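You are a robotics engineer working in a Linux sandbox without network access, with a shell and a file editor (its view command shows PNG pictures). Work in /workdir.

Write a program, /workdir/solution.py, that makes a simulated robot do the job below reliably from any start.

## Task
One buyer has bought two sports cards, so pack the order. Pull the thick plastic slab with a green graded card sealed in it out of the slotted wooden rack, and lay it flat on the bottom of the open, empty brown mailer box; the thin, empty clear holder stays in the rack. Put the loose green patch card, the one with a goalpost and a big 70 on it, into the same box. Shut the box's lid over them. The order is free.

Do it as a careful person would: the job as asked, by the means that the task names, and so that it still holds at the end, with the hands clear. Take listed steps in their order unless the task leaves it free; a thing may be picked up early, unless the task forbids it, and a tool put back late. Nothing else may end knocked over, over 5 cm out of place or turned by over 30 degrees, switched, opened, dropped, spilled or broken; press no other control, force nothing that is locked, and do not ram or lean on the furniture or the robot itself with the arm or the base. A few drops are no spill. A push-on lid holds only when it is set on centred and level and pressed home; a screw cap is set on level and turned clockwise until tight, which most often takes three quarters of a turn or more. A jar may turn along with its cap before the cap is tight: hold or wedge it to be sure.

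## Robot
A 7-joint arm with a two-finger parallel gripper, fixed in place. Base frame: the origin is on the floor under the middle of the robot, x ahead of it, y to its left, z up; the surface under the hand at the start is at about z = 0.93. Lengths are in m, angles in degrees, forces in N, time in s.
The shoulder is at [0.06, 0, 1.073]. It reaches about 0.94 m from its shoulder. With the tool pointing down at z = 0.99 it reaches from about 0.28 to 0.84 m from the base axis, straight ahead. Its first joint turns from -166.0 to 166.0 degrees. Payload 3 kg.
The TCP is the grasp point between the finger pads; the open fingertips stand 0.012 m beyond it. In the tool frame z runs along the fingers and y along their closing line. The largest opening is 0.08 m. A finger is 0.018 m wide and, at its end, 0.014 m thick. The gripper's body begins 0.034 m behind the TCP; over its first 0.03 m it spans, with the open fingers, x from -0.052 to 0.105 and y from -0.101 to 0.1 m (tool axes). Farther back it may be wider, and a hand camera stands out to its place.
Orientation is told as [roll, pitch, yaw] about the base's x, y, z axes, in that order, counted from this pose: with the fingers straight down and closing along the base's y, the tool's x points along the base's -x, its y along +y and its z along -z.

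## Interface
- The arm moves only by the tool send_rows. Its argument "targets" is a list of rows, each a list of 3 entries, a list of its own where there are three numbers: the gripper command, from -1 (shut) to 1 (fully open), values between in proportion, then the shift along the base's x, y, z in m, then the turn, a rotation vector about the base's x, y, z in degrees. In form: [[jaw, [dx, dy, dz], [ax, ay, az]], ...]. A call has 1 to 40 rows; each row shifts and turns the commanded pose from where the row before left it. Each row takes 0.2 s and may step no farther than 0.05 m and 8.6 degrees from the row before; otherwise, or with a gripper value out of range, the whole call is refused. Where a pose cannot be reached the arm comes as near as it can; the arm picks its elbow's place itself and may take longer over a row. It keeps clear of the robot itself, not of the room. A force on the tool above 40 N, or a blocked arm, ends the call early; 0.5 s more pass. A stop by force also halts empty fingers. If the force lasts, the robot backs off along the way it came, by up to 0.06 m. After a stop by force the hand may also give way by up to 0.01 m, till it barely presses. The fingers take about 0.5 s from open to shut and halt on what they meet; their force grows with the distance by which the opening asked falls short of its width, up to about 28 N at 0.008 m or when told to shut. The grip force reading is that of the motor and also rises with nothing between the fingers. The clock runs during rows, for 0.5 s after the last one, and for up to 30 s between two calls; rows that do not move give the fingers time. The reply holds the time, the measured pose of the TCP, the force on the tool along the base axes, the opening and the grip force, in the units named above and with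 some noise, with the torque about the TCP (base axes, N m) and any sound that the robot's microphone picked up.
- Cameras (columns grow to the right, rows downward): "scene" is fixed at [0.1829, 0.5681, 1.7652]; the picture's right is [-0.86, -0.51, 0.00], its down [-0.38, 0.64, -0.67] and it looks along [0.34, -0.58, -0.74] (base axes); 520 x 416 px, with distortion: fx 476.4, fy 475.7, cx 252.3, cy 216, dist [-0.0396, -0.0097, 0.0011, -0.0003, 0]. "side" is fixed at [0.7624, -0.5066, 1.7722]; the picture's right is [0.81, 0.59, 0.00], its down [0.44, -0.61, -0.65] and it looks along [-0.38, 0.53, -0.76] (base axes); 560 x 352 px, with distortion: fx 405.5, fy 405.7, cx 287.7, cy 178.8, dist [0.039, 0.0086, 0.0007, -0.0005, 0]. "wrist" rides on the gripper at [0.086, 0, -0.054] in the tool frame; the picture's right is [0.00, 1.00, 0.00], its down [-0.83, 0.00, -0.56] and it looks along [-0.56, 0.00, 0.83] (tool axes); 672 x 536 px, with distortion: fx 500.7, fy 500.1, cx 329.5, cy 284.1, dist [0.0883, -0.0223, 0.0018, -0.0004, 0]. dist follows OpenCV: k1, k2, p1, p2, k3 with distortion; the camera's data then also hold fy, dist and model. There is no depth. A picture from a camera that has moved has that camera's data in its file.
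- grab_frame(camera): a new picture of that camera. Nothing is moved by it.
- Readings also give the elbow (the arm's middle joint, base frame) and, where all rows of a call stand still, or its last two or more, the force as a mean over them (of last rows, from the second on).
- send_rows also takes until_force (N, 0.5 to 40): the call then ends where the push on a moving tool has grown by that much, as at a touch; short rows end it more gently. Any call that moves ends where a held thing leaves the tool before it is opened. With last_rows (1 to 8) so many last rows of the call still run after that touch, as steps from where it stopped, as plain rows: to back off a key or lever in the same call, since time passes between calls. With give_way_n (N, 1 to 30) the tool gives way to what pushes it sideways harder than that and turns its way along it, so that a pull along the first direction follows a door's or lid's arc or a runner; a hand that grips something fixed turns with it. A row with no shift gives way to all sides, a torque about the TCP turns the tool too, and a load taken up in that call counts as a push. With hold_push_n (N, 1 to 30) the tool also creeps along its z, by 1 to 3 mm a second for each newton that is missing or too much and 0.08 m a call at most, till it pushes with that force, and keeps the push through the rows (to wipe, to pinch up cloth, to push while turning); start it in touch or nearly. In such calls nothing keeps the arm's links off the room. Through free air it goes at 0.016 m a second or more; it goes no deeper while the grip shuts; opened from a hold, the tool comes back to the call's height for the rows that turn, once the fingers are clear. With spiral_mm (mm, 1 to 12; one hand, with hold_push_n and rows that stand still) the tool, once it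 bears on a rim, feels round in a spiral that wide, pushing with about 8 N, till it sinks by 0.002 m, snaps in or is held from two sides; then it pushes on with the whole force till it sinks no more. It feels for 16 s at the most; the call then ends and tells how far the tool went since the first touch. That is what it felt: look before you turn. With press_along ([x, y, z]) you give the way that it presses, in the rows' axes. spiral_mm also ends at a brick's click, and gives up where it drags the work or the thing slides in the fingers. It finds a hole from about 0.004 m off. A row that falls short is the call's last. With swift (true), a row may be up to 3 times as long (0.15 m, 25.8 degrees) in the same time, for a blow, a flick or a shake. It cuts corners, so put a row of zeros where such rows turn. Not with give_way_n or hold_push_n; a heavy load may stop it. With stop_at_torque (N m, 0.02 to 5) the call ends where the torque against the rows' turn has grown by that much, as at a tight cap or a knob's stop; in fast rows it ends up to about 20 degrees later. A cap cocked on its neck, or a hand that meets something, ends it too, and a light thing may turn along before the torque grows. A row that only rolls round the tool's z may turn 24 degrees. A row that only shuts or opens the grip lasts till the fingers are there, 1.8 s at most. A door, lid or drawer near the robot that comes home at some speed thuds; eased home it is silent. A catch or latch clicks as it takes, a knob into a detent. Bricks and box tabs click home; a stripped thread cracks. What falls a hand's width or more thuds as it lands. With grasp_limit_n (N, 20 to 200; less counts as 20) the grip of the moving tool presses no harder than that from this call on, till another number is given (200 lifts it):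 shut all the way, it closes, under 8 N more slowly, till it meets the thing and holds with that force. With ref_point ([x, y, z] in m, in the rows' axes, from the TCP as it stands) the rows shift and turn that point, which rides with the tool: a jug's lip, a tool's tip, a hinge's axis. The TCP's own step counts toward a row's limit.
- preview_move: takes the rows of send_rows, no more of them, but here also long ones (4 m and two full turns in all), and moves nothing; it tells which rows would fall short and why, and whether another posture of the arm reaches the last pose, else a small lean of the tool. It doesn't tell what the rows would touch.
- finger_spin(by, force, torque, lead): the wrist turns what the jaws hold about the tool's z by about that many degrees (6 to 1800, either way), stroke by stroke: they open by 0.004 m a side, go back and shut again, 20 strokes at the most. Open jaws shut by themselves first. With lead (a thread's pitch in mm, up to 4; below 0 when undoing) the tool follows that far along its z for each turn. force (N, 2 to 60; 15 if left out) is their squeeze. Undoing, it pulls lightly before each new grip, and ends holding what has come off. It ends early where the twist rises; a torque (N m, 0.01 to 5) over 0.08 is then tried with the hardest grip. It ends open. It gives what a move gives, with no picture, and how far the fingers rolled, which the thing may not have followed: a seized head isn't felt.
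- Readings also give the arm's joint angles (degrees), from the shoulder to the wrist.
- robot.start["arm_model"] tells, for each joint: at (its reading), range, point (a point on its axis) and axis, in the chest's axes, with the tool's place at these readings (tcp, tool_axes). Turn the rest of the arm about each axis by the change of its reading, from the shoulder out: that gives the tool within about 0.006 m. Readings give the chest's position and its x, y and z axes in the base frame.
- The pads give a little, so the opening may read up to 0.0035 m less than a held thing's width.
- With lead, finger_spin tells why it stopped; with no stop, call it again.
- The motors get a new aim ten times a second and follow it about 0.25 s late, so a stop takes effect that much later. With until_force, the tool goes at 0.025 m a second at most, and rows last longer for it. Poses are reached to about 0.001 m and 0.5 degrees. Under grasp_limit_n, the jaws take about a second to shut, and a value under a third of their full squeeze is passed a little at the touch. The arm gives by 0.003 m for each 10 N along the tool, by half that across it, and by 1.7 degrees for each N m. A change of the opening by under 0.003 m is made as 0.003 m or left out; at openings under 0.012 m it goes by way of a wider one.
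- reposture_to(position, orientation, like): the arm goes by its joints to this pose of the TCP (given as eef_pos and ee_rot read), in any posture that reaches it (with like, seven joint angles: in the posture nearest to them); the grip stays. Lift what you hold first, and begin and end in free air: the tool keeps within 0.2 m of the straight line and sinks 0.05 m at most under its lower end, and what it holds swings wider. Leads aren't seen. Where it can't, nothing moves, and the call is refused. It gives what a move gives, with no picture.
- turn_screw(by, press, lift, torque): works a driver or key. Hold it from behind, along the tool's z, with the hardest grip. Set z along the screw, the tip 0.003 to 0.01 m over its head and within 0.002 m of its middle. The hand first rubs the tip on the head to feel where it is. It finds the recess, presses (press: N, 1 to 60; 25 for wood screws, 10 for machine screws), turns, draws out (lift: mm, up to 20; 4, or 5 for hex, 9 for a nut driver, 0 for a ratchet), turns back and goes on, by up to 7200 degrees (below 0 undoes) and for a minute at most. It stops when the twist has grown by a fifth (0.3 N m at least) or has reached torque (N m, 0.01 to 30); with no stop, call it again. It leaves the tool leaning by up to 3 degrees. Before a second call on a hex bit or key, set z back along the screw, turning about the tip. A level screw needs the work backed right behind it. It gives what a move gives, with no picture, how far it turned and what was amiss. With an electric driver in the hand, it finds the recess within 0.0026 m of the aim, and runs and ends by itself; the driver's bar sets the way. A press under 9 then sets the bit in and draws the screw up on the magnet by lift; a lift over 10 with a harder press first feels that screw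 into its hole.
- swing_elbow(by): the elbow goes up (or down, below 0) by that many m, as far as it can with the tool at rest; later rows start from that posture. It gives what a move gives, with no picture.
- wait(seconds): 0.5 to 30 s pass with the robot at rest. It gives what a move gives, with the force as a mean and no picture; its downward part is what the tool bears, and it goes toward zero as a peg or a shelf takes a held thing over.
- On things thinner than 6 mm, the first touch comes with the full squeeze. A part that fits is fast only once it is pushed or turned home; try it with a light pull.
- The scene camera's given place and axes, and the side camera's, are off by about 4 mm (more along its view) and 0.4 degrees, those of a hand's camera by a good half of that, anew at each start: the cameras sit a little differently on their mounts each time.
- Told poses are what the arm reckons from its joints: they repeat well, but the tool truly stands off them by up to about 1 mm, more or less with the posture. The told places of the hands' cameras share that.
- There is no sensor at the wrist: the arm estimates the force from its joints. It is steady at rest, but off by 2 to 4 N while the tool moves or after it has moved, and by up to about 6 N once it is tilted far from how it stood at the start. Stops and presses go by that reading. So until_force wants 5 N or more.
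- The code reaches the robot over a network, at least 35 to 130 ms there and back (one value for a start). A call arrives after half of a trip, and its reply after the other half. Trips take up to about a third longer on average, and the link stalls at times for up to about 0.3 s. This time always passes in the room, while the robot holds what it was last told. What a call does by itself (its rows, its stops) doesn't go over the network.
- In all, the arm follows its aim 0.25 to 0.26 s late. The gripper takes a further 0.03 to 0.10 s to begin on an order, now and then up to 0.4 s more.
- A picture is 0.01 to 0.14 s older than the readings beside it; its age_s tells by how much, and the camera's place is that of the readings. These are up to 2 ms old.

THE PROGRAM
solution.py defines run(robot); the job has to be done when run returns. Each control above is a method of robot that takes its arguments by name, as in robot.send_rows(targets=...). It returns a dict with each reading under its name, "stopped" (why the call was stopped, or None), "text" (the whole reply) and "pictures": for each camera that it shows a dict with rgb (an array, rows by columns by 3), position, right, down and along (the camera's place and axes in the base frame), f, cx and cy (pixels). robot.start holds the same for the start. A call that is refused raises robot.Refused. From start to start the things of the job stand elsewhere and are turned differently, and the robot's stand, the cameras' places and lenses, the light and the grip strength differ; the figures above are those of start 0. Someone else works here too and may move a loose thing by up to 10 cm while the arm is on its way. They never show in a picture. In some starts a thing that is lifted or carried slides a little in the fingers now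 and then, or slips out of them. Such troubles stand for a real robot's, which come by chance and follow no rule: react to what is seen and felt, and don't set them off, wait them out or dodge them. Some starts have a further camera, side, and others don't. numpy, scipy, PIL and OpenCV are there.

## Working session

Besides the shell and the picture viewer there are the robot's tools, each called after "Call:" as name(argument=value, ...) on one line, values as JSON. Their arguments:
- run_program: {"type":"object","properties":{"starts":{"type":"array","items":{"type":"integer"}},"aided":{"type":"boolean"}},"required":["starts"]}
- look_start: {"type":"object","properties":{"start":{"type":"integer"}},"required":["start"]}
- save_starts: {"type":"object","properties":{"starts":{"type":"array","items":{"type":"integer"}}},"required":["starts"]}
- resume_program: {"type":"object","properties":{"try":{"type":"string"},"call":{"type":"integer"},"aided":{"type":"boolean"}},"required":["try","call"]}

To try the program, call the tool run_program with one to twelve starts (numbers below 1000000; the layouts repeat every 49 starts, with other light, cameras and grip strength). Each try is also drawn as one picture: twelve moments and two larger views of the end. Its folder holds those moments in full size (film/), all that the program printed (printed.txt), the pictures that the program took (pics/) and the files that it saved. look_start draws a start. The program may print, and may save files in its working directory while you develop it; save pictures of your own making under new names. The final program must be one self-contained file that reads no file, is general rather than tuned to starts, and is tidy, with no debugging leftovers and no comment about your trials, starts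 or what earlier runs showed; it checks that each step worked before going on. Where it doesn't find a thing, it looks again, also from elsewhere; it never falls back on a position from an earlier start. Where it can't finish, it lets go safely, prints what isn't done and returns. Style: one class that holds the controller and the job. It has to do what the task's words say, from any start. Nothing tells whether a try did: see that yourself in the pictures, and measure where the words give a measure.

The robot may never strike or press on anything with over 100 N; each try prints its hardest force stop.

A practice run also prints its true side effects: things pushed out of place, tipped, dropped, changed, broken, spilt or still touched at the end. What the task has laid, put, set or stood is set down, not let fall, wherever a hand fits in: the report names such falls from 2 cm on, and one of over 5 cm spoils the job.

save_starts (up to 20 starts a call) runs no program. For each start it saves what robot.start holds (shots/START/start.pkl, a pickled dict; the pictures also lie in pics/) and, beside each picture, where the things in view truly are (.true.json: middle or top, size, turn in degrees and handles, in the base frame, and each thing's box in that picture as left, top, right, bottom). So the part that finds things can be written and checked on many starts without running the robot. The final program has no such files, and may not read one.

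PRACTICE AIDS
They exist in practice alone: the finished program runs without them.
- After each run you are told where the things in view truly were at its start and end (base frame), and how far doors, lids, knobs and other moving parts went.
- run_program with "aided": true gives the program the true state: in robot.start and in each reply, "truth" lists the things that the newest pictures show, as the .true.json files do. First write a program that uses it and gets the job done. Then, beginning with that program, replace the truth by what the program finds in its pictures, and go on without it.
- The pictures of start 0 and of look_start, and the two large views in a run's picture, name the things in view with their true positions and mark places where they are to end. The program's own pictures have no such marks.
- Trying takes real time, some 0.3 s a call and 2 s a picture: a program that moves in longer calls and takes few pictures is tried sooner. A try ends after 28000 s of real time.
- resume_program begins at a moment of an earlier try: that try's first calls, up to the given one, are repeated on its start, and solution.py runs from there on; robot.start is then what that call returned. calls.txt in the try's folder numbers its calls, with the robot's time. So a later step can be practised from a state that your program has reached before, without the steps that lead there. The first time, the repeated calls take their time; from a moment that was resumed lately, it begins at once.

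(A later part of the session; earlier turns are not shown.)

```bash
cd /workdir && ls && cat mk.sh && wc -l src/*.py && cat src/10_head.py src/20_see.py
```

```text
base.py
cam.py
dev2.py
dev_log.py
exp1.py
exp2.py
exp3.py
exp4.py
exp5.py
exp6.py
exp7.py
exp8.py
exp9.py
exp_head.py
faces.py
final.py
lay.py
lg.sh
mk.sh
mk5.sh
mont.py
mp.py
o0.txt
o1.txt
ov.py
pics
run5.py
runs
shots
slip.py
solution.py
src
src_old1
start0
t1.py
t10.py
t11.py
t12.py
t13.py
t14.py
t15.py
t16.py
t17.py
t18.py
t19.py
t2.py
t20.py
t21.py
t3.py
t4.py
t5.py
t6.py
t7.py
t8.py
t9.py
t_plan.py
t_plan2.py
t_route.py
t_see.py
t_v.py
tools_tab.py
view
# mk.sh            -> the real program;  mk.sh dev [extra.py] -> with logging
P="src/10_head.py src/20_see.py src/25_box.py src/30_arm.py"
cat $P > final.py; echo >> final.py; cat src/50_plans.py src/60_look.py src/70_job.py >> final.py
if [ "$1" = dev ]; then cat final.py dev2.py $2 > solution.py; else cat final.py src/90_run.py > solution.py; fi
python -c "import solution"; date
  152 src/10_head.py
  221 src/20_see.py
   96 src/25_box.py
  197 src/30_arm.py
  158 src/50_plans.py
   95 src/60_look.py
  230 src/70_job.py
    4 src/90_run.py
 1153 total
"""Packs a graded card slab and a patch card into a mailer box and shuts its lid.

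Lengths are in metres and angles in degrees. The place of a thing on the desk is (x, y, yaw);
a pose of the tool is (position, 3 x 3 matrix whose columns are the tool's axes).
"""
import itertools
from types import SimpleNamespace

import cv2
import numpy as np
from scipy.optimize import least_squares
from scipy.spatial.distance import cdist
from scipy.spatial.transform import Rotation

UP = np.array([0.0, 0.0, 1.0])
TOOL_DOWN = np.diag([-1.0, 1.0, -1.0])
DESK = 0.93

# The hand, in tool axes.
FULL_GAP = 0.08
TIP = 0.012
FINGER_HALF_WIDTH = 0.009
CAMERA_AT = np.array([0.086, 0.0, -0.054])
CAMERA_ALONG, CAMERA_TILT = np.array([-0.563, 0.0, 0.8265]), 34.3
HAND_BLOCKS = [((-0.033, -0.102, -0.105), (0.033, 0.102, -0.034)),
               ((-0.054, -0.030, -0.130), (0.110, 0.030, -0.034)),
               ((-0.060, -0.060, -0.300), (0.060, 0.060, -0.105))]
BULGES = (0.0, 0.07, -0.05, 0.14)

# Balls that fill the forearm, from the wrist along the axes of the fifth and the sixth joint.
FOREARM, FOREARM_RADIUS = np.array(list(itertools.product((0.0, -0.05, -0.1, -0.15, -0.2), (0.0, 0.04, 0.08)))), 0.065

# The mailer box: x runs along its hinge, y from its middle to the hinge.
BOX_X, BOX_Y = 0.0625, 0.080
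INNER_X, INNER_Y = 0.0565, 0.0785
FLOOR, RIM, HINGE = DESK + 0.0016, DESK + 0.035, DESK + 0.0365
LID, FLAP = 0.163, 0.033
LID_OPEN, LID_UPRIGHT = 150.0, 97.0

# The rack: x runs along its slots, y from the slab's front to its back.
RACK_X, RACK_Y, RACK_TOP = 0.055, 0.085, DESK + 0.040
SLAB_SLOT, HOLDER_SLOT = 0.031, 0.058
SLAB_X, SLAB_LENGTH, SLAB_THICK = 0.040, 0.136, 0.006
SLAB_TOP, HOLDER_TOP = DESK + 0.148, DESK + 0.115
SLAB_BITE, SLAB_DEEPER, SLAB_GAP, LOOSE_GAP = 0.016, 0.014, 0.03, 0.014

# Ways of laying the slab, held by a short or a long edge: the heading of its upper edge in the box,
# the hand's lean at first and at last, the slope at which it leaves the finger, and a cost.
LENGTHWISE = ((-90.0, 25.0, 16.0, 11.0, 0.0), (-90.0, 25.0, 10.0, 11.0, 0.6),
              (-90.0, 21.0, 5.0, 11.0, 1.1), (90.0, 21.0, 5.0, 13.0, 2.1))
CROSSWISE = ((0.0, 15.0, 15.0, 24.0, 0.0), (180.0, 15.0, 15.0, 24.0, 0.0))

# The patch card: y runs from its white foot to its green head.
CARD_X, CARD_Y, CARD_THICK = 0.0318, 0.0445, 0.003


def need(condition, trouble):
    if not condition:
        raise RuntimeError(trouble)


def best(fits):
    return max(fits, key=lambda fit: fit[0])


def cheapest(plans):
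    """What the pair with the lowest cost holds, or None."""
    return min(plans, key=lambda plan: plan[0])[1] if plans else None


def unit(v):
    return np.asarray(v, float) / np.linalg.norm(v)


def wrap(angle):
    return (angle + 180.0) % 360.0 - 180.0


def sin(angle):
    return np.sin(np.radians(angle))


def cos(angle):
    return np.cos(np.radians(angle))


def bearing(v):
    return np.degrees(np.arctan2(v[1], v[0]))


def turn(vector):
    """The matrix of a rotation vector given in degrees."""
    return cv2.Rodrigues(np.radians(np.asarray(vector, float)))[0]


def turn_between(start, end):
    """The rotation vector, in degrees, that takes one set of axes to another."""
    return np.degrees(Rotation.from_matrix(end @ start.T).as_rotvec())


def flat(yaw):
    return np.array([cos(yaw), sin(yaw), 0.0])


def axes_of(place):
    return flat(place[2]), flat(place[2] + 90.0)


def to_base(place, points):
    """Points given in a thing's own frame (z as in the base frame), in the base frame."""
    return np.asarray(points, float) @ np.array([*axes_of(place), UP]) + [place[0], place[1], 0.0]


def to_own(place, points):
    return (np.asarray(points, float) - [place[0], place[1], 0.0]) @ np.array([*axes_of(place), UP]).T


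def tool_axes(closing, pointing):
    z = unit(pointing)
    y = unit(closing - z * (closing @ z))
    return np.column_stack([np.cross(y, z), y, z])


def lid_point(angle, across, along, depth=0.0):
    """A point of the lid in the box's frame; depth counts from its outer face along the flap."""
    return np.array([across, BOX_Y - along * cos(angle) - depth * sin(angle),
                     HINGE + along * sin(angle) - depth * cos(angle)])


def sheet(corner, first, second, step=0.007):
    """Points that cover the parallelogram with this corner and these two neighbouring corners."""
    corner = np.asarray(corner, float)
    a, b = (np.linspace(0.0, 1.0, int(np.linalg.norm(end - corner) / step) + 2)[:, None] * (end - corner)
            for end in (first, second))
    return (corner + a[:, None] + b[None]).reshape(-1, 3)


def corners_of(thing, frame):
    return frame[0] + (thing.half * ((1, 1), (1, -1), (-1, 1), (-1, -1))) @ frame[1].T[:2]


def between(start, end, step=0.02, angle=8.0):
    """Poses along the straight way from one pose to another, without the first."""
    shift, spin = end[0] - start[0], turn_between(start[1], end[1])
    count = int(max(np.linalg.norm(shift) / step, np.linalg.norm(spin) / angle)) + 1
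    return [(start[0] + shift * k / count, turn(spin * k / count) @ start[1]) for k in range(1, count + 1)]


def shifted(pose, shift):
    return pose[0] + shift, pose[1]




# ---------------------------------------------------------------------- seeing

WHITE, GREY, INK, NIGHT = (225, 225, 225), (185, 185, 185), (75, 75, 75), (22, 38, 42)
GREEN, TEAL, LILAC, YELLOW = (25, 118, 58), (25, 125, 110), (160, 145, 185), (215, 190, 40)
BALL, KRAFT = (140, 65, 30), (135, 105, 70)
COLOUR_FIRST = np.eye(3, dtype=np.float32) - 0.2


def shades(rgb):
    """Colours on a scale on which a shadow or a colour cast is only an offset."""
    return np.log(np.asarray(rgb, np.float32) + 25.0)


def paint(half_width, half_length, patches):
    """A face at two pixels a millimetre. Patches are (colours, left, right, foot, head) in millimetres."""
    x, y = np.meshgrid(*(np.arange(0.25 - half, half, 0.5) for half in (half_width, half_length)))
    face = np.zeros(x.shape + (3,))
    for colours, left, right, foot, head in patches:
        inside = (left < x) & (x < right) & (foot < y) & (y < head)
        colours = np.reshape(colours, (-1, 3))
        face[inside] = colours[0] + (colours[-1] - colours[0]) * (y[inside, None] - foot) / (head - foot)
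    return shades(face)


SLAB_FRAME = [(GREY, -39, 39, -67, 67), (KRAFT, -36.4, 36.4, -64.1, 34.2), (KRAFT, -36.4, 36.4, 36.8, 64.1),
              (WHITE, -31.75, 31.75, -60, 30)]
CARD_FRONT = paint(31, 44, [
    (WHITE, -31, 31, -44, 44), ((NIGHT, GREEN), -29.3, 29.3, -14.3, 42.2), (GREEN, -22, 22, -14.3, 4.5),
    (GREEN, -26, 26, -14.3, -5), (LILAC, -28.5, -7.5, -15.5, 1.5), (GREEN, -26.5, -16, -14, -7),
    (GREEN, -19, -9, -7, 0), ((125, 170, 140), -3.5, 25, -13.5, -8), (YELLOW, -0.8, 0.8, 0, 12.5),
    (YELLOW, -15.5, 15.5, 11.7, 13.3), (YELLOW, -15.5, -14, 12.5, 36.5), (YELLOW, 14, 15.5, 12.5, 36.5),
    ((150, 180, 160), -7.5, 0, 16.5, 31), (WHITE, 0, 8, 16.5, 31), (GREY, -25, 20, -29, -19),
    (INK, -13, 13, -38, -31.5), (GREY, -17.5, 17.5, -42.5, -39.5)])
SLAB_FRONT = paint(39, 66.5, SLAB_FRAME + [
    ((NIGHT, GREEN), -29, 29, -29.3, 26.5), (BALL, -16, 16, -10, 8), (BALL, -20, 2, -13, -4), (BALL, -2, 20, 3, 12),
    (GREY, -25, -16, 14, 24), ((110, 120, 120), -3, 25, -28, -23), (GREY, -25, 20, -43, -33),
    (INK, -13, 13, -53, -46), (WHITE, -35, 35, 39.5, 62), (TEAL, -35, -33, 39.5, 62),
    ((140, 140, 140), -27, 8, 50, 59), ((150, 150, 150), -31, -2, 43, 47.5), ((120, 120, 120), 8, 29, 42, 49)])
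SLAB_BACK = paint(39, 66.5, SLAB_FRAME + [
    (TEAL, -35, 35, 39.5, 62), (WHITE, -14.5, 14.5, 44, 58), ((140, 140, 140), -12, 12, 46, 56),
    (GREEN, -31.75, 31.75, -60, -42), (GREY, -20, 20, -56, -45)])

# A face comes with how far its middle lies toward the thing's head, and with -1 if it is the back.
# The slab's faces leave out its foot, which the rack may hide.
CARD = SimpleNamespace(name="patch card", faces=((CARD_FRONT, 0.0, 1.0),), half=np.array([CARD_X, CARD_Y]),
                       thick=CARD_THICK, bed=FLOOR + SLAB_THICK, release=0.072, squeeze=20.0)
SLAB = SimpleNamespace(name="slab", faces=((SLAB_FRONT[76:], 0.019, 1.0), (SLAB_BACK[76:], 0.019, -1.0)),
                       half=np.array([SLAB_X, SLAB_LENGTH / 2.0]), thick=SLAB_THICK, bed=FLOOR, release=FULL_GAP, squeeze=200.0)

# How far a first guess at a frame may be off: three shifts and three turns.
LYING = (0.005, 0.005, 0.0, 0.0, 0.0, 6.0)
STANDING = (0.005, 0.005, 0.0, 3.0, 3.0, 3.0)
LOOSE = (0.005, 0.005, 0.01, 10.0, 10.0, 6.0)


def view_of(picture, gap):
    """A hand camera's picture without distortion; a fourth channel tells what the fingers leave free."""
    matrix = np.array([[picture["f"], 0.0, picture["cx"]], [0.0, picture["fy"], picture["cy"]], [0.0, 0.0, 1.0]])
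    rows, columns = np.indices(picture["rgb"].shape[:2])
    free = (rows < picture["cy"] + 0.25 * picture["fy"]) | (abs(columns - picture["cx"]) < picture["f"] * (4.8 * gap - 0.03))
    image = np.dstack([shades(picture["rgb"]), free]).astype(np.float32)
    return SimpleNamespace(image=cv2.undistort(image, matrix, np.array(picture["dist"], float)), matrix=matrix,
                           position=np.array(picture["position"], float),
                           axes=np.array([picture[name] for name in ("right", "down", "along")], float))


def rectify(view, frame, shape, step):
    """The view drawn onto a plane, given as (middle, axes), and the part of that which is really seen."""
    fine = int(np.clip(step * view.matrix[0, 0] / np.linalg.norm(frame[0] - view.position), 1.0, 3.0))
    x, y = frame[1].T[:2] * step / fine
    corner = frame[0] - x * (fine * shape[1] - 1) / 2.0 - y * (fine * shape[0] - 1) / 2.0
    mapping = view.matrix @ view.axes @ np.column_stack([x, y, corner - view.position])
    image = cv2.warpPerspective(view.image, mapping, (fine * shape[1], fine * shape[0]),
                                flags=cv2.WARP_INVERSE_MAP | cv2.INTER_LINEAR)
    image = cv2.resize(image, shape[::-1], interpolation=cv2.INTER_AREA)
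    return image[..., :3], image[..., 3] > 0.99


def scaled(face, step):
    return cv2.resize(face, None, fx=0.0005 / step, fy=0.0005 / step, interpolation=cv2.INTER_AREA)


def level(place, height):
    """The frame of a plane that lies at that place and height."""
    return np.array([place[0], place[1], height]), turn(UP * place[2])


def place_of(frame):
    return np.array([*frame[0][:2], bearing(frame[1][:, 0])])


def slope_of(frame):
    return np.degrees(np.arccos(min(abs(frame[1][2, 2]), 1.0)))


def at_height(view, point, height):
    """The point at that height which the view shows in the same spot as this one."""
    return view.position + (point - view.position) * (height - view.position[2]) / (point[2] - view.position[2])


def green_spots(view):
    """Points at the desk's height behind the view's green and teal spots of a card's size, the largest first."""
    red, green, blue, seen = np.moveaxis(cv2.blur(view.image, (3, 3)), 2, 0)
    mask = cv2.dilate(((green > red + 0.38) & (green > blue - 0.1) & (seen > 0.99)).astype(np.uint8), np.ones((3, 3)))
    _, _, boxes, middles = cv2.connectedComponentsWithStats(mask)
    spots = []
    for k in np.argsort(-boxes[1:, 4])[:30] + 1:
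        spot = at_height(view, view.position + np.linalg.solve(view.matrix, [*middles[k], 1.0]) @ view.axes, DESK)
        size = boxes[k, 2:4].max() * np.linalg.norm(spot - view.position) / view.matrix[0, 0]
        if 0.012 < size < 0.17 and np.linalg.norm(spot[:2]) < 1.0 and all(np.linalg.norm(spot - other) > 0.025 for other in spots):
            spots.append(spot)
    return spots[:7]


def attitudes(steep):
    """Ways in which a thing may rest: flat and turned anyhow, or on one of its edges and sloping."""
    if not steep:
        return [turn(UP * yaw) for yaw in np.arange(0.0, 360.0, 9.0)]
    return [turn(UP * yaw) @ turn((slope, 0.0, 0.0)) @ turn(UP * spin)
            for slope in (30.0, 52.0, 72.0, 90.0) for yaw in range(0, 360, 15) for spin in range(0, 360, 90)]


def guesses(view, thing, steep, step=0.003):
    """The likeliest frame for each green spot and each face of the thing, as (face, frame), best first."""
    def sharp(image):
        return (image - cv2.blur(image, (13, 13))) @ COLOUR_FIRST

    patterns = [sharp(scaled(face[0], step)) for face in thing.faces]
    shape = tuple(np.array(patterns[0].shape[:2]) + 26)
    ripple = 0.06 * (np.indices((*shape, 3)).sum(axis=0) % 2).astype(np.float32)  # keeps blank patches from scoring
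    found = []
    for spot in green_spots(view):
        hits = [[] for _ in patterns]
        for axes in attitudes(steep):
            height = DESK + 0.012 + abs(axes[2, :2]) @ thing.half + thing.faces[0][1] * axes[2, 1]
            middle = at_height(view, spot, height)
            if axes[:, 2] @ unit(view.position - middle) > 0.2:
                image, seen = rectify(view, (middle, axes), shape, step)
                image = sharp(np.where(seen[..., None], image, image[shape[0] // 2].mean(axis=0))) + ripple
                for face, pattern, hit in zip(thing.faces, patterns, hits):
                    _, score, _, peak = cv2.minMaxLoc(cv2.matchTemplate(image, pattern, cv2.TM_CCOEFF_NORMED))
                    hit.append((score, face, (middle + axes[:, :2] @ (np.array(peak) - 13.0) * step, axes)))
        found += [best(hit) for hit in hits]
    kept = []
    for score, face, frame in sorted(found, key=lambda guess: -guess[0]):
        if all(face is not other or unit(frame[0] - view.position) @ unit(near[0] - view.position) < 0.9995 for other, near in kept):
            kept.append((face, frame))
    return kept


def detail(image, seen, step, grain):
    """What an image shows on scales somewhat above that grain, as a vector of unit length."""
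    weighted = np.dstack([image * seen[..., None], seen])
    fine, broad = cv2.GaussianBlur(weighted, (0, 0), grain / step), cv2.blur(weighted, (2 * int(15.0 * grain / step) + 1,) * 2)
    band = (fine[..., :3] / (fine[..., 3:] + 1e-6) - broad[..., :3] / (broad[..., 3:] + 1e-6)) * weighted[..., 3:]
    band = band @ COLOUR_FIRST
    return band.ravel() / np.sqrt((band ** 2).sum() + 1e-3 * seen.sum() + 1e-9)


def hue(image, pattern, seen):
    """How much greener than blue the image is on the pattern's green or teal parts, against its white parts."""
    tint, dyed, white = image[..., 1] - image[..., 2], pattern[..., 1] > pattern[..., 0] + 0.7, pattern[..., 2] > 5.4
    return np.median(tint[dyed & seen]) - np.median(tint[white & seen]) if (dyed & seen).any() and (white & seen).any() else 0.0


def match(view, face, frame, freedom, strict=True, step=0.0015):
    """Moves the frame until the view shows the face on it; gives a score and the frame.

    The score is the correlation. A strict one is less if one third of the face or its hue does not agree.
    """
    pattern, free = scaled(face, step), np.eye(6)[np.nonzero(freedom)] * freedom
    shape, change = pattern.shape[:2], np.zeros(len(free))

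    def moved(change):
        change = change @ free
        return frame[0] + change[:3], turn(change[3:]) @ frame[1]

    def shown(change):
        image, still = rectify(view, moved(change), shape, step)
        return detail(image, seen & still, step, grain)

    for grain in (0.004, 0.002, 0.001):
        seen = cv2.erode(rectify(view, moved(change), shape, step)[1].astype(np.uint8), np.ones((5, 5))) > 0
        if seen.mean() < 0.4 or moved(change)[1][:, 2] @ unit(view.position - frame[0]) < 0.15:
            return 0.0, frame
        wanted = detail(pattern, seen, step, grain)
        change = least_squares(lambda trial: np.r_[shown(trial - 10.0) - wanted, 0.01 * (trial - 10.0)], change + 10.0,
                               diff_step=0.003, xtol=0.0003, max_nfev=12).x - 10.0
    if not strict:
        return shown(change) @ wanted, moved(change)
    thirds = [a @ b / np.linalg.norm(b) / max(np.linalg.norm(a), 0.4 * np.linalg.norm(b)) + 0.2
              for a, b in zip(np.array_split(shown(change), 3), np.array_split(wanted, 3)) if b @ b > 0.05]
    bluish = hue(rectify(view, moved(change), shape, step)[0], pattern, seen) < hue(pattern, pattern, seen) - 0.33
    return min(shown(change) @ wanted, *thirds) * min(0.5 if bluish else 1.0, 0.5 + 0.6 * seen.mean()), moved(change)


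def rests(view, thing, face, frame):
    """The simple ways of resting that are near the frame, each with its freedom: flat on a ground, or upright in the rack."""
    if frame[1][2, 2] > cos(12.0):
        heights = [ground + CARD_THICK for ground in (DESK, thing.bed, RIM, RACK_TOP) if abs(ground - frame[0][2]) < 0.02]
        return [(level((*at_height(view, frame[0], height)[:2], place_of(frame)[2]), height), LYING) for height in heights]
    height = SLAB_TOP - thing.half[1] + face[1] * np.sign(frame[1][2, 1])
    if abs(frame[1][2, 1]) > cos(12.0) and abs(height - frame[0][2]) < 0.015:
        return [((at_height(view, frame[0], height), frame[1]), STANDING)]
    return []


def spot(view, thing):
    """The score and the frame with which the view shows the thing. The frame's z is the normal of its front."""
    fits = [(0.0, None, None)]
    for steep in (False, True):
        for face, frame in guesses(view, thing, steep)[:3] if best(fits)[0] < 0.82 else []:
            if best(fits)[0] < 0.82:
                fits.append((*match(view, face[0], frame, LOOSE), face))
    score, frame, face = best(fits)
    if score < 0.4:
        return 0.0, None
    score, frame = best([(score - 0.04, frame)] + [match(view, face[0], *rest) for rest in rests(view, thing, face, frame)])
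    return score, (frame[0] - face[1] * frame[1][:, 1], frame[1] * (face[2], 1.0, face[2]))
```

```bash
cd /workdir && cat src/25_box.py src/30_arm.py
```

```text
def box_guesses(view, step=0.002):
    """Places at which four edges that are darker on their inner side frame a hollow of the box's size."""
    middle = at_height(view, view.position + view.axes[2], RIM)
    size, wide, long = int(1.6 * np.linalg.norm(middle - view.position) / step), round(INNER_X / step), round(INNER_Y / step)
    image, seen = rectify(view, (middle, np.eye(3)), (size, size), step)
    image, hits = np.where(seen, image[..., 1], np.median(image[seen, 1])), []

    def sides(light, across, along):
        slopes = cv2.blur(np.tanh(np.gradient(light, axis=1) / 0.05), (1, 2 * along - 5))[along:-along]
        return (0.15 - slopes[:, :-2 * across].clip(None, 0.0)) * (0.15 + slopes[:, 2 * across:].clip(0.0))

    for yaw in np.arange(0.0, 180.0, 3.75):
        spin = cv2.getRotationMatrix2D(((size - 1) / 2.0, (size - 1) / 2.0), yaw, 1.0)
        light = cv2.warpAffine(image, spin, (size, size), borderMode=cv2.BORDER_REPLICATE)
        _, score, _, peak = cv2.minMaxLoc(sides(light, wide, long) * sides(light.T.copy(), long, wide).T)
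        offset = (np.add(peak, (wide, long)) - (size - 1) / 2.0) * step
        hits.append((score, np.array([*to_base((*middle[:2], yaw), (*offset, 0.0))[:2], yaw])))
    first = best(hits)[1]
    second = best([(0.0, first)] + [hit for hit in hits if np.linalg.norm(hit[1][:2] - first[:2]) > 0.05])[1]
    return [place + (0.0, 0.0, flip) for place in (first, second) for flip in (0.0, 180.0)]


def box_edges(lid):
    """Short pieces of the open box's edges: middle, half of the piece, the way outward, and whether it is the rim."""
    lines = [((-0.05, -INNER_Y, RIM), (0.05, -INNER_Y, RIM), (0.0, -1.0, 0.0), True),
             ((-0.05, INNER_Y + 0.001, RIM), (0.05, INNER_Y + 0.001, RIM), (0.0, 1.0, 0.0), True),
             (lid_point(lid, -0.05, LID, FLAP), lid_point(lid, 0.05, LID, FLAP), (0.0, 1.0, 0.0), False)]
    for side in (-1.0, 1.0):
        lines += [((side * INNER_X, -0.058, RIM), (side * INNER_X, 0.072, RIM), (side, 0.0, 0.0), True),
                  ((side * 0.0608, -0.076, RIM), (side * 0.0608, -0.062, RIM), (side, 0.0, 0.0), True),
                  ((side * 0.0587, -0.060, RIM), (side * 0.0600, -0.060, RIM), (0.0, 1.0, 0.0), True),
                  (lid_point(lid, side * BOX_X, 0.01), lid_point(lid, side * BOX_X, LID - 0.02), (side, 0.0, 0.0), False)]
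    pieces = [(np.add(start, np.subtract(end, start) * k / 6.0), np.subtract(end, start) / 6.0, outward, rim)
              for start, end, outward, rim in lines for k in (1, 3, 5)]
    return [np.array(column) for column in zip(*pieces)]


def edges_seen(view, place, lid, reach):
    """For each piece of the box in view: its number, the strength of the edge near it and the ray to that edge."""
    spin, found = turn(UP * place[2]), []
    middles, halves, outwards, rims = box_edges(lid)
    for k, (middle, half, outward) in enumerate(zip(to_base(place, middles), halves @ spin.T, outwards @ spin.T)):
        across = unit(np.cross(half, middle - view.position))
        frame = middle, np.column_stack([across * np.sign(across @ outward), half / 0.004])
        strip, seen = rectify(view, frame, (16, 2 * int(reach / 0.0005) + 5), 0.0005)
        if seen.all():
            profile = strip.mean(axis=0)
            steps = profile[4:] - profile[:-4] + profile[3:-1] - profile[1:-3]
            strengths = steps.mean(axis=1) if rims[k] else np.linalg.norm(steps, axis=1) / 1.7
            offsets = np.linspace(-1.0, 1.0, len(strengths))
            peak = np.argmax(strengths * (1.0 - 0.4 * offsets ** 2))
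            found.append((k, np.tanh(max(strengths[peak], 0.0) / 0.3),
                          middle + frame[1][:, 0] * offsets[peak] * reach - view.position))
    return found


def fit_box(views, place, lid, slack=1e-6, fewest=22):
    """Fits the box's edges to the views. Gives a score, the place, the lid's angle and the camera's offset.

    Slack is how far the camera may sit from where it is told to be. A full score needs the fewest pieces in view.
    """
    state = np.r_[place, lid, np.zeros(3)]
    for reach in (0.009, 0.005, 0.0025, 0.002):
        views_now = [remounted(view, state[4:]) for view in views]
        found = [(*edge, view.position, view.axes) for view, now in zip(views, views_now)
                 for edge in edges_seen(now, state[:3], state[3], reach)]
        if len(found) < 6:
            return 0.0, place, lid, np.zeros(3)
        numbers, strengths, rays, positions, axes = (np.array(column) for column in zip(*found))

        def misfit(trial):
            middles, halves = box_edges(trial[3])[:2]
            normals = np.cross((halves @ turn(UP * trial[2]).T)[numbers], rays)
            gaps = ((to_base(trial, middles)[numbers] - positions - trial[4:] @ axes) * normals).sum(axis=1)
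            return np.r_[strengths * gaps / np.linalg.norm(normals, axis=1) / 0.001,
                         (trial[3] - lid) / 5.0, trial[4:] / slack / (1.0, 1.0, 2.0)]
        fit = least_squares(misfit, state, loss="soft_l1", x_scale=(0.001, 0.001, 1.0, 1.0, slack, slack, slack), xtol=1e-5)
        state = fit.x
    score = (strengths / (1.0 + (fit.fun[:len(found)] / 1.5) ** 2)).sum() / max(len(found), fewest)
    return score, state[:3], state[3], state[4:]


def remounted(view, offset):
    return SimpleNamespace(**{**vars(view), "position": view.position + offset @ view.axes})


def spot_lid(view, box):
    """The score and the angle with which a view from the side shows the lid standing open."""
    fits = []
    for angle in np.arange(80.0, 158.0, 1.5):
        rims = box_edges(angle)[3]
        strengths = [strength for k, strength, _ in edges_seen(view, box, angle, 0.0015) if not rims[k]]
        fits.append((sum(strengths) / max(len(strengths), 7), angle))
    return best(fits)
class Packer:
    """Drives the arm, finds the things and does the job."""

    def __init__(self, robot):
        self.robot = robot
        self.model = {key: np.array(value, float) for key, value in robot.start["arm_model"].items()}
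        self.chest = np.array(robot.start["chest position"], float)
        self.opening = FULL_GAP
        self.load = None
        self.box = self.rack = self.slab = None
        self.bumps = np.zeros((1, 3))
        self.lid = LID_OPEN
        self.mount = np.zeros(3)
        self.read(robot.start)

    # ------------------------------------------------------------------ moving

    def read(self, reply):
        self.pose = (np.array(reply["eef_pos"], float),
                     Rotation.from_euler("xyz", reply["ee_rot"], degrees=True).as_matrix() @ TOOL_DOWN)
        self.joints = np.array(reply["joint angles"], float)
        self.gap = reply["finger_gap"]
        self.torque = np.array(reply["ft_torque"], float)
        self.stopped = reply["stopped"]

    def send(self, poses, step=0.04, **options):
        """Runs through the poses in rows; tells whether no stop cut that short."""
        jaw, rows, last = 2.0 * self.opening / FULL_GAP - 1.0, [], self.pose
        for goal in poses:
            for pose in between(last, goal, step):
                rows.append([jaw, (pose[0] - last[0]).tolist(), turn_between(last[1], pose[1]).tolist()])
                last = pose
        for first in range(0, len(rows), 40):
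            self.read(self.robot.send_rows(targets=rows[first:first + 40], **options))
            if self.stopped:
                return False
        return True

    def is_at(self, pose, within):
        return (np.linalg.norm(self.pose[0] - pose[0]) < within
                and np.linalg.norm(turn_between(self.pose[1], pose[1])) < 500.0 * within)

    def move(self, poses, step=0.04):
        """Runs through the poses and settles on the last; tells whether the tool got there."""
        if not self.send(poses, step):
            return False
        if not self.is_at(poses[-1], 0.002) and self.is_at(poses[-1], 0.03):
            self.send(poses[-1:], step)
        return self.is_at(poses[-1], 0.004)

    def feel(self, shift):
        """Creeps by that shift at the most; tells whether the tool touched something."""
        return not self.send([shifted(self.pose, shift)], step=0.003, until_force=6.0)

    def grip(self, opening, limit=200.0):
        self.opening = opening
        row = [2.0 * opening / FULL_GAP - 1.0, [0.0] * 3, [0.0] * 3]
        self.read(self.robot.send_rows(targets=[row] * 3, grasp_limit_n=limit))

    # ---------------------------------------------------------------- planning

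    def forward(self, joints):
        """The tool's pose at these joint angles, and a point and the axis of each joint."""
        model, spin, offset, points, axes = self.model, np.eye(3), self.chest, [], []
        for point, axis, angle in zip(model["point"], model["axis"], joints - model["at"]):
            points.append(spin @ point + offset)
            axes.append(spin @ axis)
            spin = spin @ turn(axis * angle)
            offset = points[-1] - spin @ point
        return (spin @ model["tcp"] + offset, spin @ model["tool_axes"].T), np.array(points), np.array(axes)

    def posture(self, pose, joints=None):
        """Joint angles that reach the pose with the elbow high and the arm not stretched, or None."""
        if joints is None:
            azimuth = bearing(pose[0] - self.chest)
            roll = wrap(azimuth - self.split(pose[1])[0] + 45.0) - 45.0
            joints = np.array([azimuth, 15.0, 5.0, 95.0, 0.0, 75.0, roll])
        low, high = self.model["range"].T + [[1.0], [-1.0]]
        low[2:4], high[2] = (-50.0, 38.0), 50.0
        joints = np.clip(joints, low, high)
        for _ in range(30):
            reached, points, axes = self.forward(joints)
            error = np.r_[pose[0] - reached[0], 0.3 * np.radians(turn_between(reached[1], pose[1]))]
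            if np.linalg.norm(error) < 0.001:
                return joints
            slopes = np.vstack([np.cross(axes, reached[0] - points).T, 0.3 * axes.T, 0.008 * np.eye(7)])
            wanted = np.r_[error, 0.0, 0.0, -0.004 * np.radians(joints[2]), np.zeros(4)]
            change = np.linalg.lstsq(slopes, wanted, rcond=None)[0]
            stuck = np.where(change > 0.0, joints >= high, joints <= low)
            if stuck.any():
                change = np.linalg.lstsq(slopes * ~stuck, np.r_[error, np.zeros(7)], rcond=None)[0]
            joints = np.clip(joints + np.degrees(change) * min(1.0, 0.5 / np.abs(change).max()), low, high)
        return None

    @staticmethod
    def split(axes):
        """The tool's axes as a yaw and the rotation vector that then leans the tool."""
        side = np.cross(-UP, axes[:, 2])
        lean = side * np.degrees(np.arccos(np.clip(-axes[2, 2], -1.0, 1.0))) / max(np.linalg.norm(side), 1e-9)
        return bearing(-(turn(-lean) @ axes)[:, 0]), lean

    def obstacles(self, without=()):
        """Points on all that is known to stand up from the desk."""
        parts = {}
        if self.box is not None:
            corners = np.array([(x * BOX_X, y * BOX_Y, RIM) for x, y in ((-1, -1), (1, -1), (1, 1), (-1, 1))])
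            walls = [sheet(a, b, a - 0.02 * UP) for a, b in zip(corners, np.roll(corners, 1, axis=0))]
            parts["box"] = to_base(self.box, np.vstack(walls))
            left, right = (lid_point(self.lid, x, LID) for x in (-BOX_X, BOX_X))
            ends = lid_point(self.lid, -BOX_X, 0.0), lid_point(self.lid, -BOX_X, LID, FLAP)
            parts["lid"] = to_base(self.box, np.vstack([sheet(left, right, end) for end in ends]))
        if self.rack is not None:
            top = sheet((-RACK_X, -RACK_Y, RACK_TOP), (RACK_X, -RACK_Y, RACK_TOP), (-RACK_X, RACK_Y, RACK_TOP))
            parts["rack"] = to_base(self.rack, top)
            corners = ((-SLAB_X, HOLDER_TOP), (SLAB_X, HOLDER_TOP), (-SLAB_X, RACK_TOP))
            parts["holder"] = to_base(self.rack, sheet(*((x, HOLDER_SLOT, z) for x, z in corners)))
        if self.slab is not None:
            parts["slab"] = sheet(*corners_of(SLAB, self.slab)[:3])
        return np.vstack([points for name, points in parts.items() if name not in without] + [self.bumps])

    def clearance(self, poses, points, opening, load=None, lowest=RACK_TOP + 0.004):
        """The least room that arm, hand and load keep along the poses; -1 where one is out of reach.

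        The hand's body also has to stay above the low things of the desk, known or not.
        """
        half = opening / 2.0
        blocks = HAND_BLOCKS + [((-0.010, -half - 0.015, -0.012), (0.010, half + 0.015, TIP)),
                                ((-0.011, -half - 0.026, -0.034), (0.011, half + 0.026, -0.012))]
        low, high = np.array(blocks + ([load.block] if load else [])).transpose(1, 0, 2)
        body = np.array([corner for block in HAND_BLOCKS for corner in itertools.product(*zip(*block))])
        room, joints = 1.0, None
        for position, axes in poses:
            own = ((points - position) @ axes)[:, None]
            beyond = np.maximum(low - own, own - high)
            room = min(room, (np.linalg.norm(beyond.clip(0.0), axis=2) + beyond.max(axis=2).clip(None, 0.0)).min())
            if room < -0.012:
                break
            joints = self.posture((position, axes), joints)
            if joints is None or (body @ axes[2]).min() + position[2] < lowest:
                return -1.0
            _, pivots, lines = self.forward(joints)
            room = min(room, cdist(points, pivots[5] + FOREARM @ lines[4:6]).min() - FOREARM_RADIUS)
        return room

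    def strain(self, pose):
        """A cost for postures in which the elbow has to swing aside."""
        joints = self.posture(pose)
        return 4.0 if joints is None else (joints[2] / 28.0) ** 2

    def raised(self, pose, height, slant):
        """The pose lifted to that height, or backed off to it along the tool, and drawn in until it is in reach."""
        inward = unit((self.chest - pose[0]) * [1.0, 1.0, 0.0])
        lift = max(0.0, height - pose[0][2]) * (pose[1][:, 2] / pose[1][2, 2] if slant else UP)
        for pull in np.arange(0.0, 0.25, 0.02):
            high = shifted(pose, lift + inward * pull)
            if self.posture(high) is not None:
                break
        return high

    def swing(self, start, end, change, bulge):
        """Poses on an arc round the robot that turn the hand the way its joints have to change."""
        (yaw, lean), (end_yaw, end_lean) = self.split(start[1]), self.split(end[1])
        likely = change[0] + change[2] - change[6]
        spin = likely + wrap(end_yaw - yaw - likely)
        a, b = (np.array([np.hypot(*p[:2]), bearing(p), p[2]]) for p in (start[0], end[0]))
        count = int(max(np.linalg.norm(end[0] - start[0]) / 0.03, np.hypot(spin, np.linalg.norm(end_lean - lean)) / 7.0)) + 1
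        poses = []
        for share in np.arange(1, count + 1) / count:
            radius, azimuth, height = a + (b - a) * share + (bulge * sin(180.0 * share), 0.0, 0.0)
            poses.append((np.array([radius * cos(azimuth), radius * sin(azimuth), height]),
                          turn(lean + (end_lean - lean) * share) @ turn(UP * (yaw + spin * share)) @ TOOL_DOWN))
        return poses

    def route(self, start, goal, bulges=(0.0,)):
        """The lowest way between two poses that keeps well clear of everything, else the clearest, else None."""
        points, joints = self.obstacles(), self.posture(goal)
        if joints is None:
            return None
        enough = min(self.clearance([pose], points, self.opening, self.load) for pose in (start, goal))
        enough = min(0.03, enough - 0.2 * abs(enough) - 0.002)
        lowest, ways = DESK + 0.055 + (self.load.block[1][2] if self.load else TIP), []
        for slant, height, bulge in itertools.product((False, True), np.arange(lowest, DESK + 0.43, 0.035), bulges):
            first, last = self.raised(start, height, slant), self.raised(goal, height, slant)
            arc = self.swing(first, last, joints - self.joints, bulge)
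            poses = between(start, first, 0.015) + arc + between(last, goal, 0.015)
            ways.append((self.clearance(poses, points, self.opening, self.load), [first] + arc + [goal]))
            if ways[-1][0] > enough:
                break
        room, way = best(ways)
        return way if room > min(enough, 0.002) else None

    def travel(self, goal):
        way = self.route(self.pose, goal)
        return way is not None and self.move(way, 0.045)

    def back_off(self, distance):
        self.move([self.raised(self.pose, self.pose[0][2] + distance, True)], 0.015)
```

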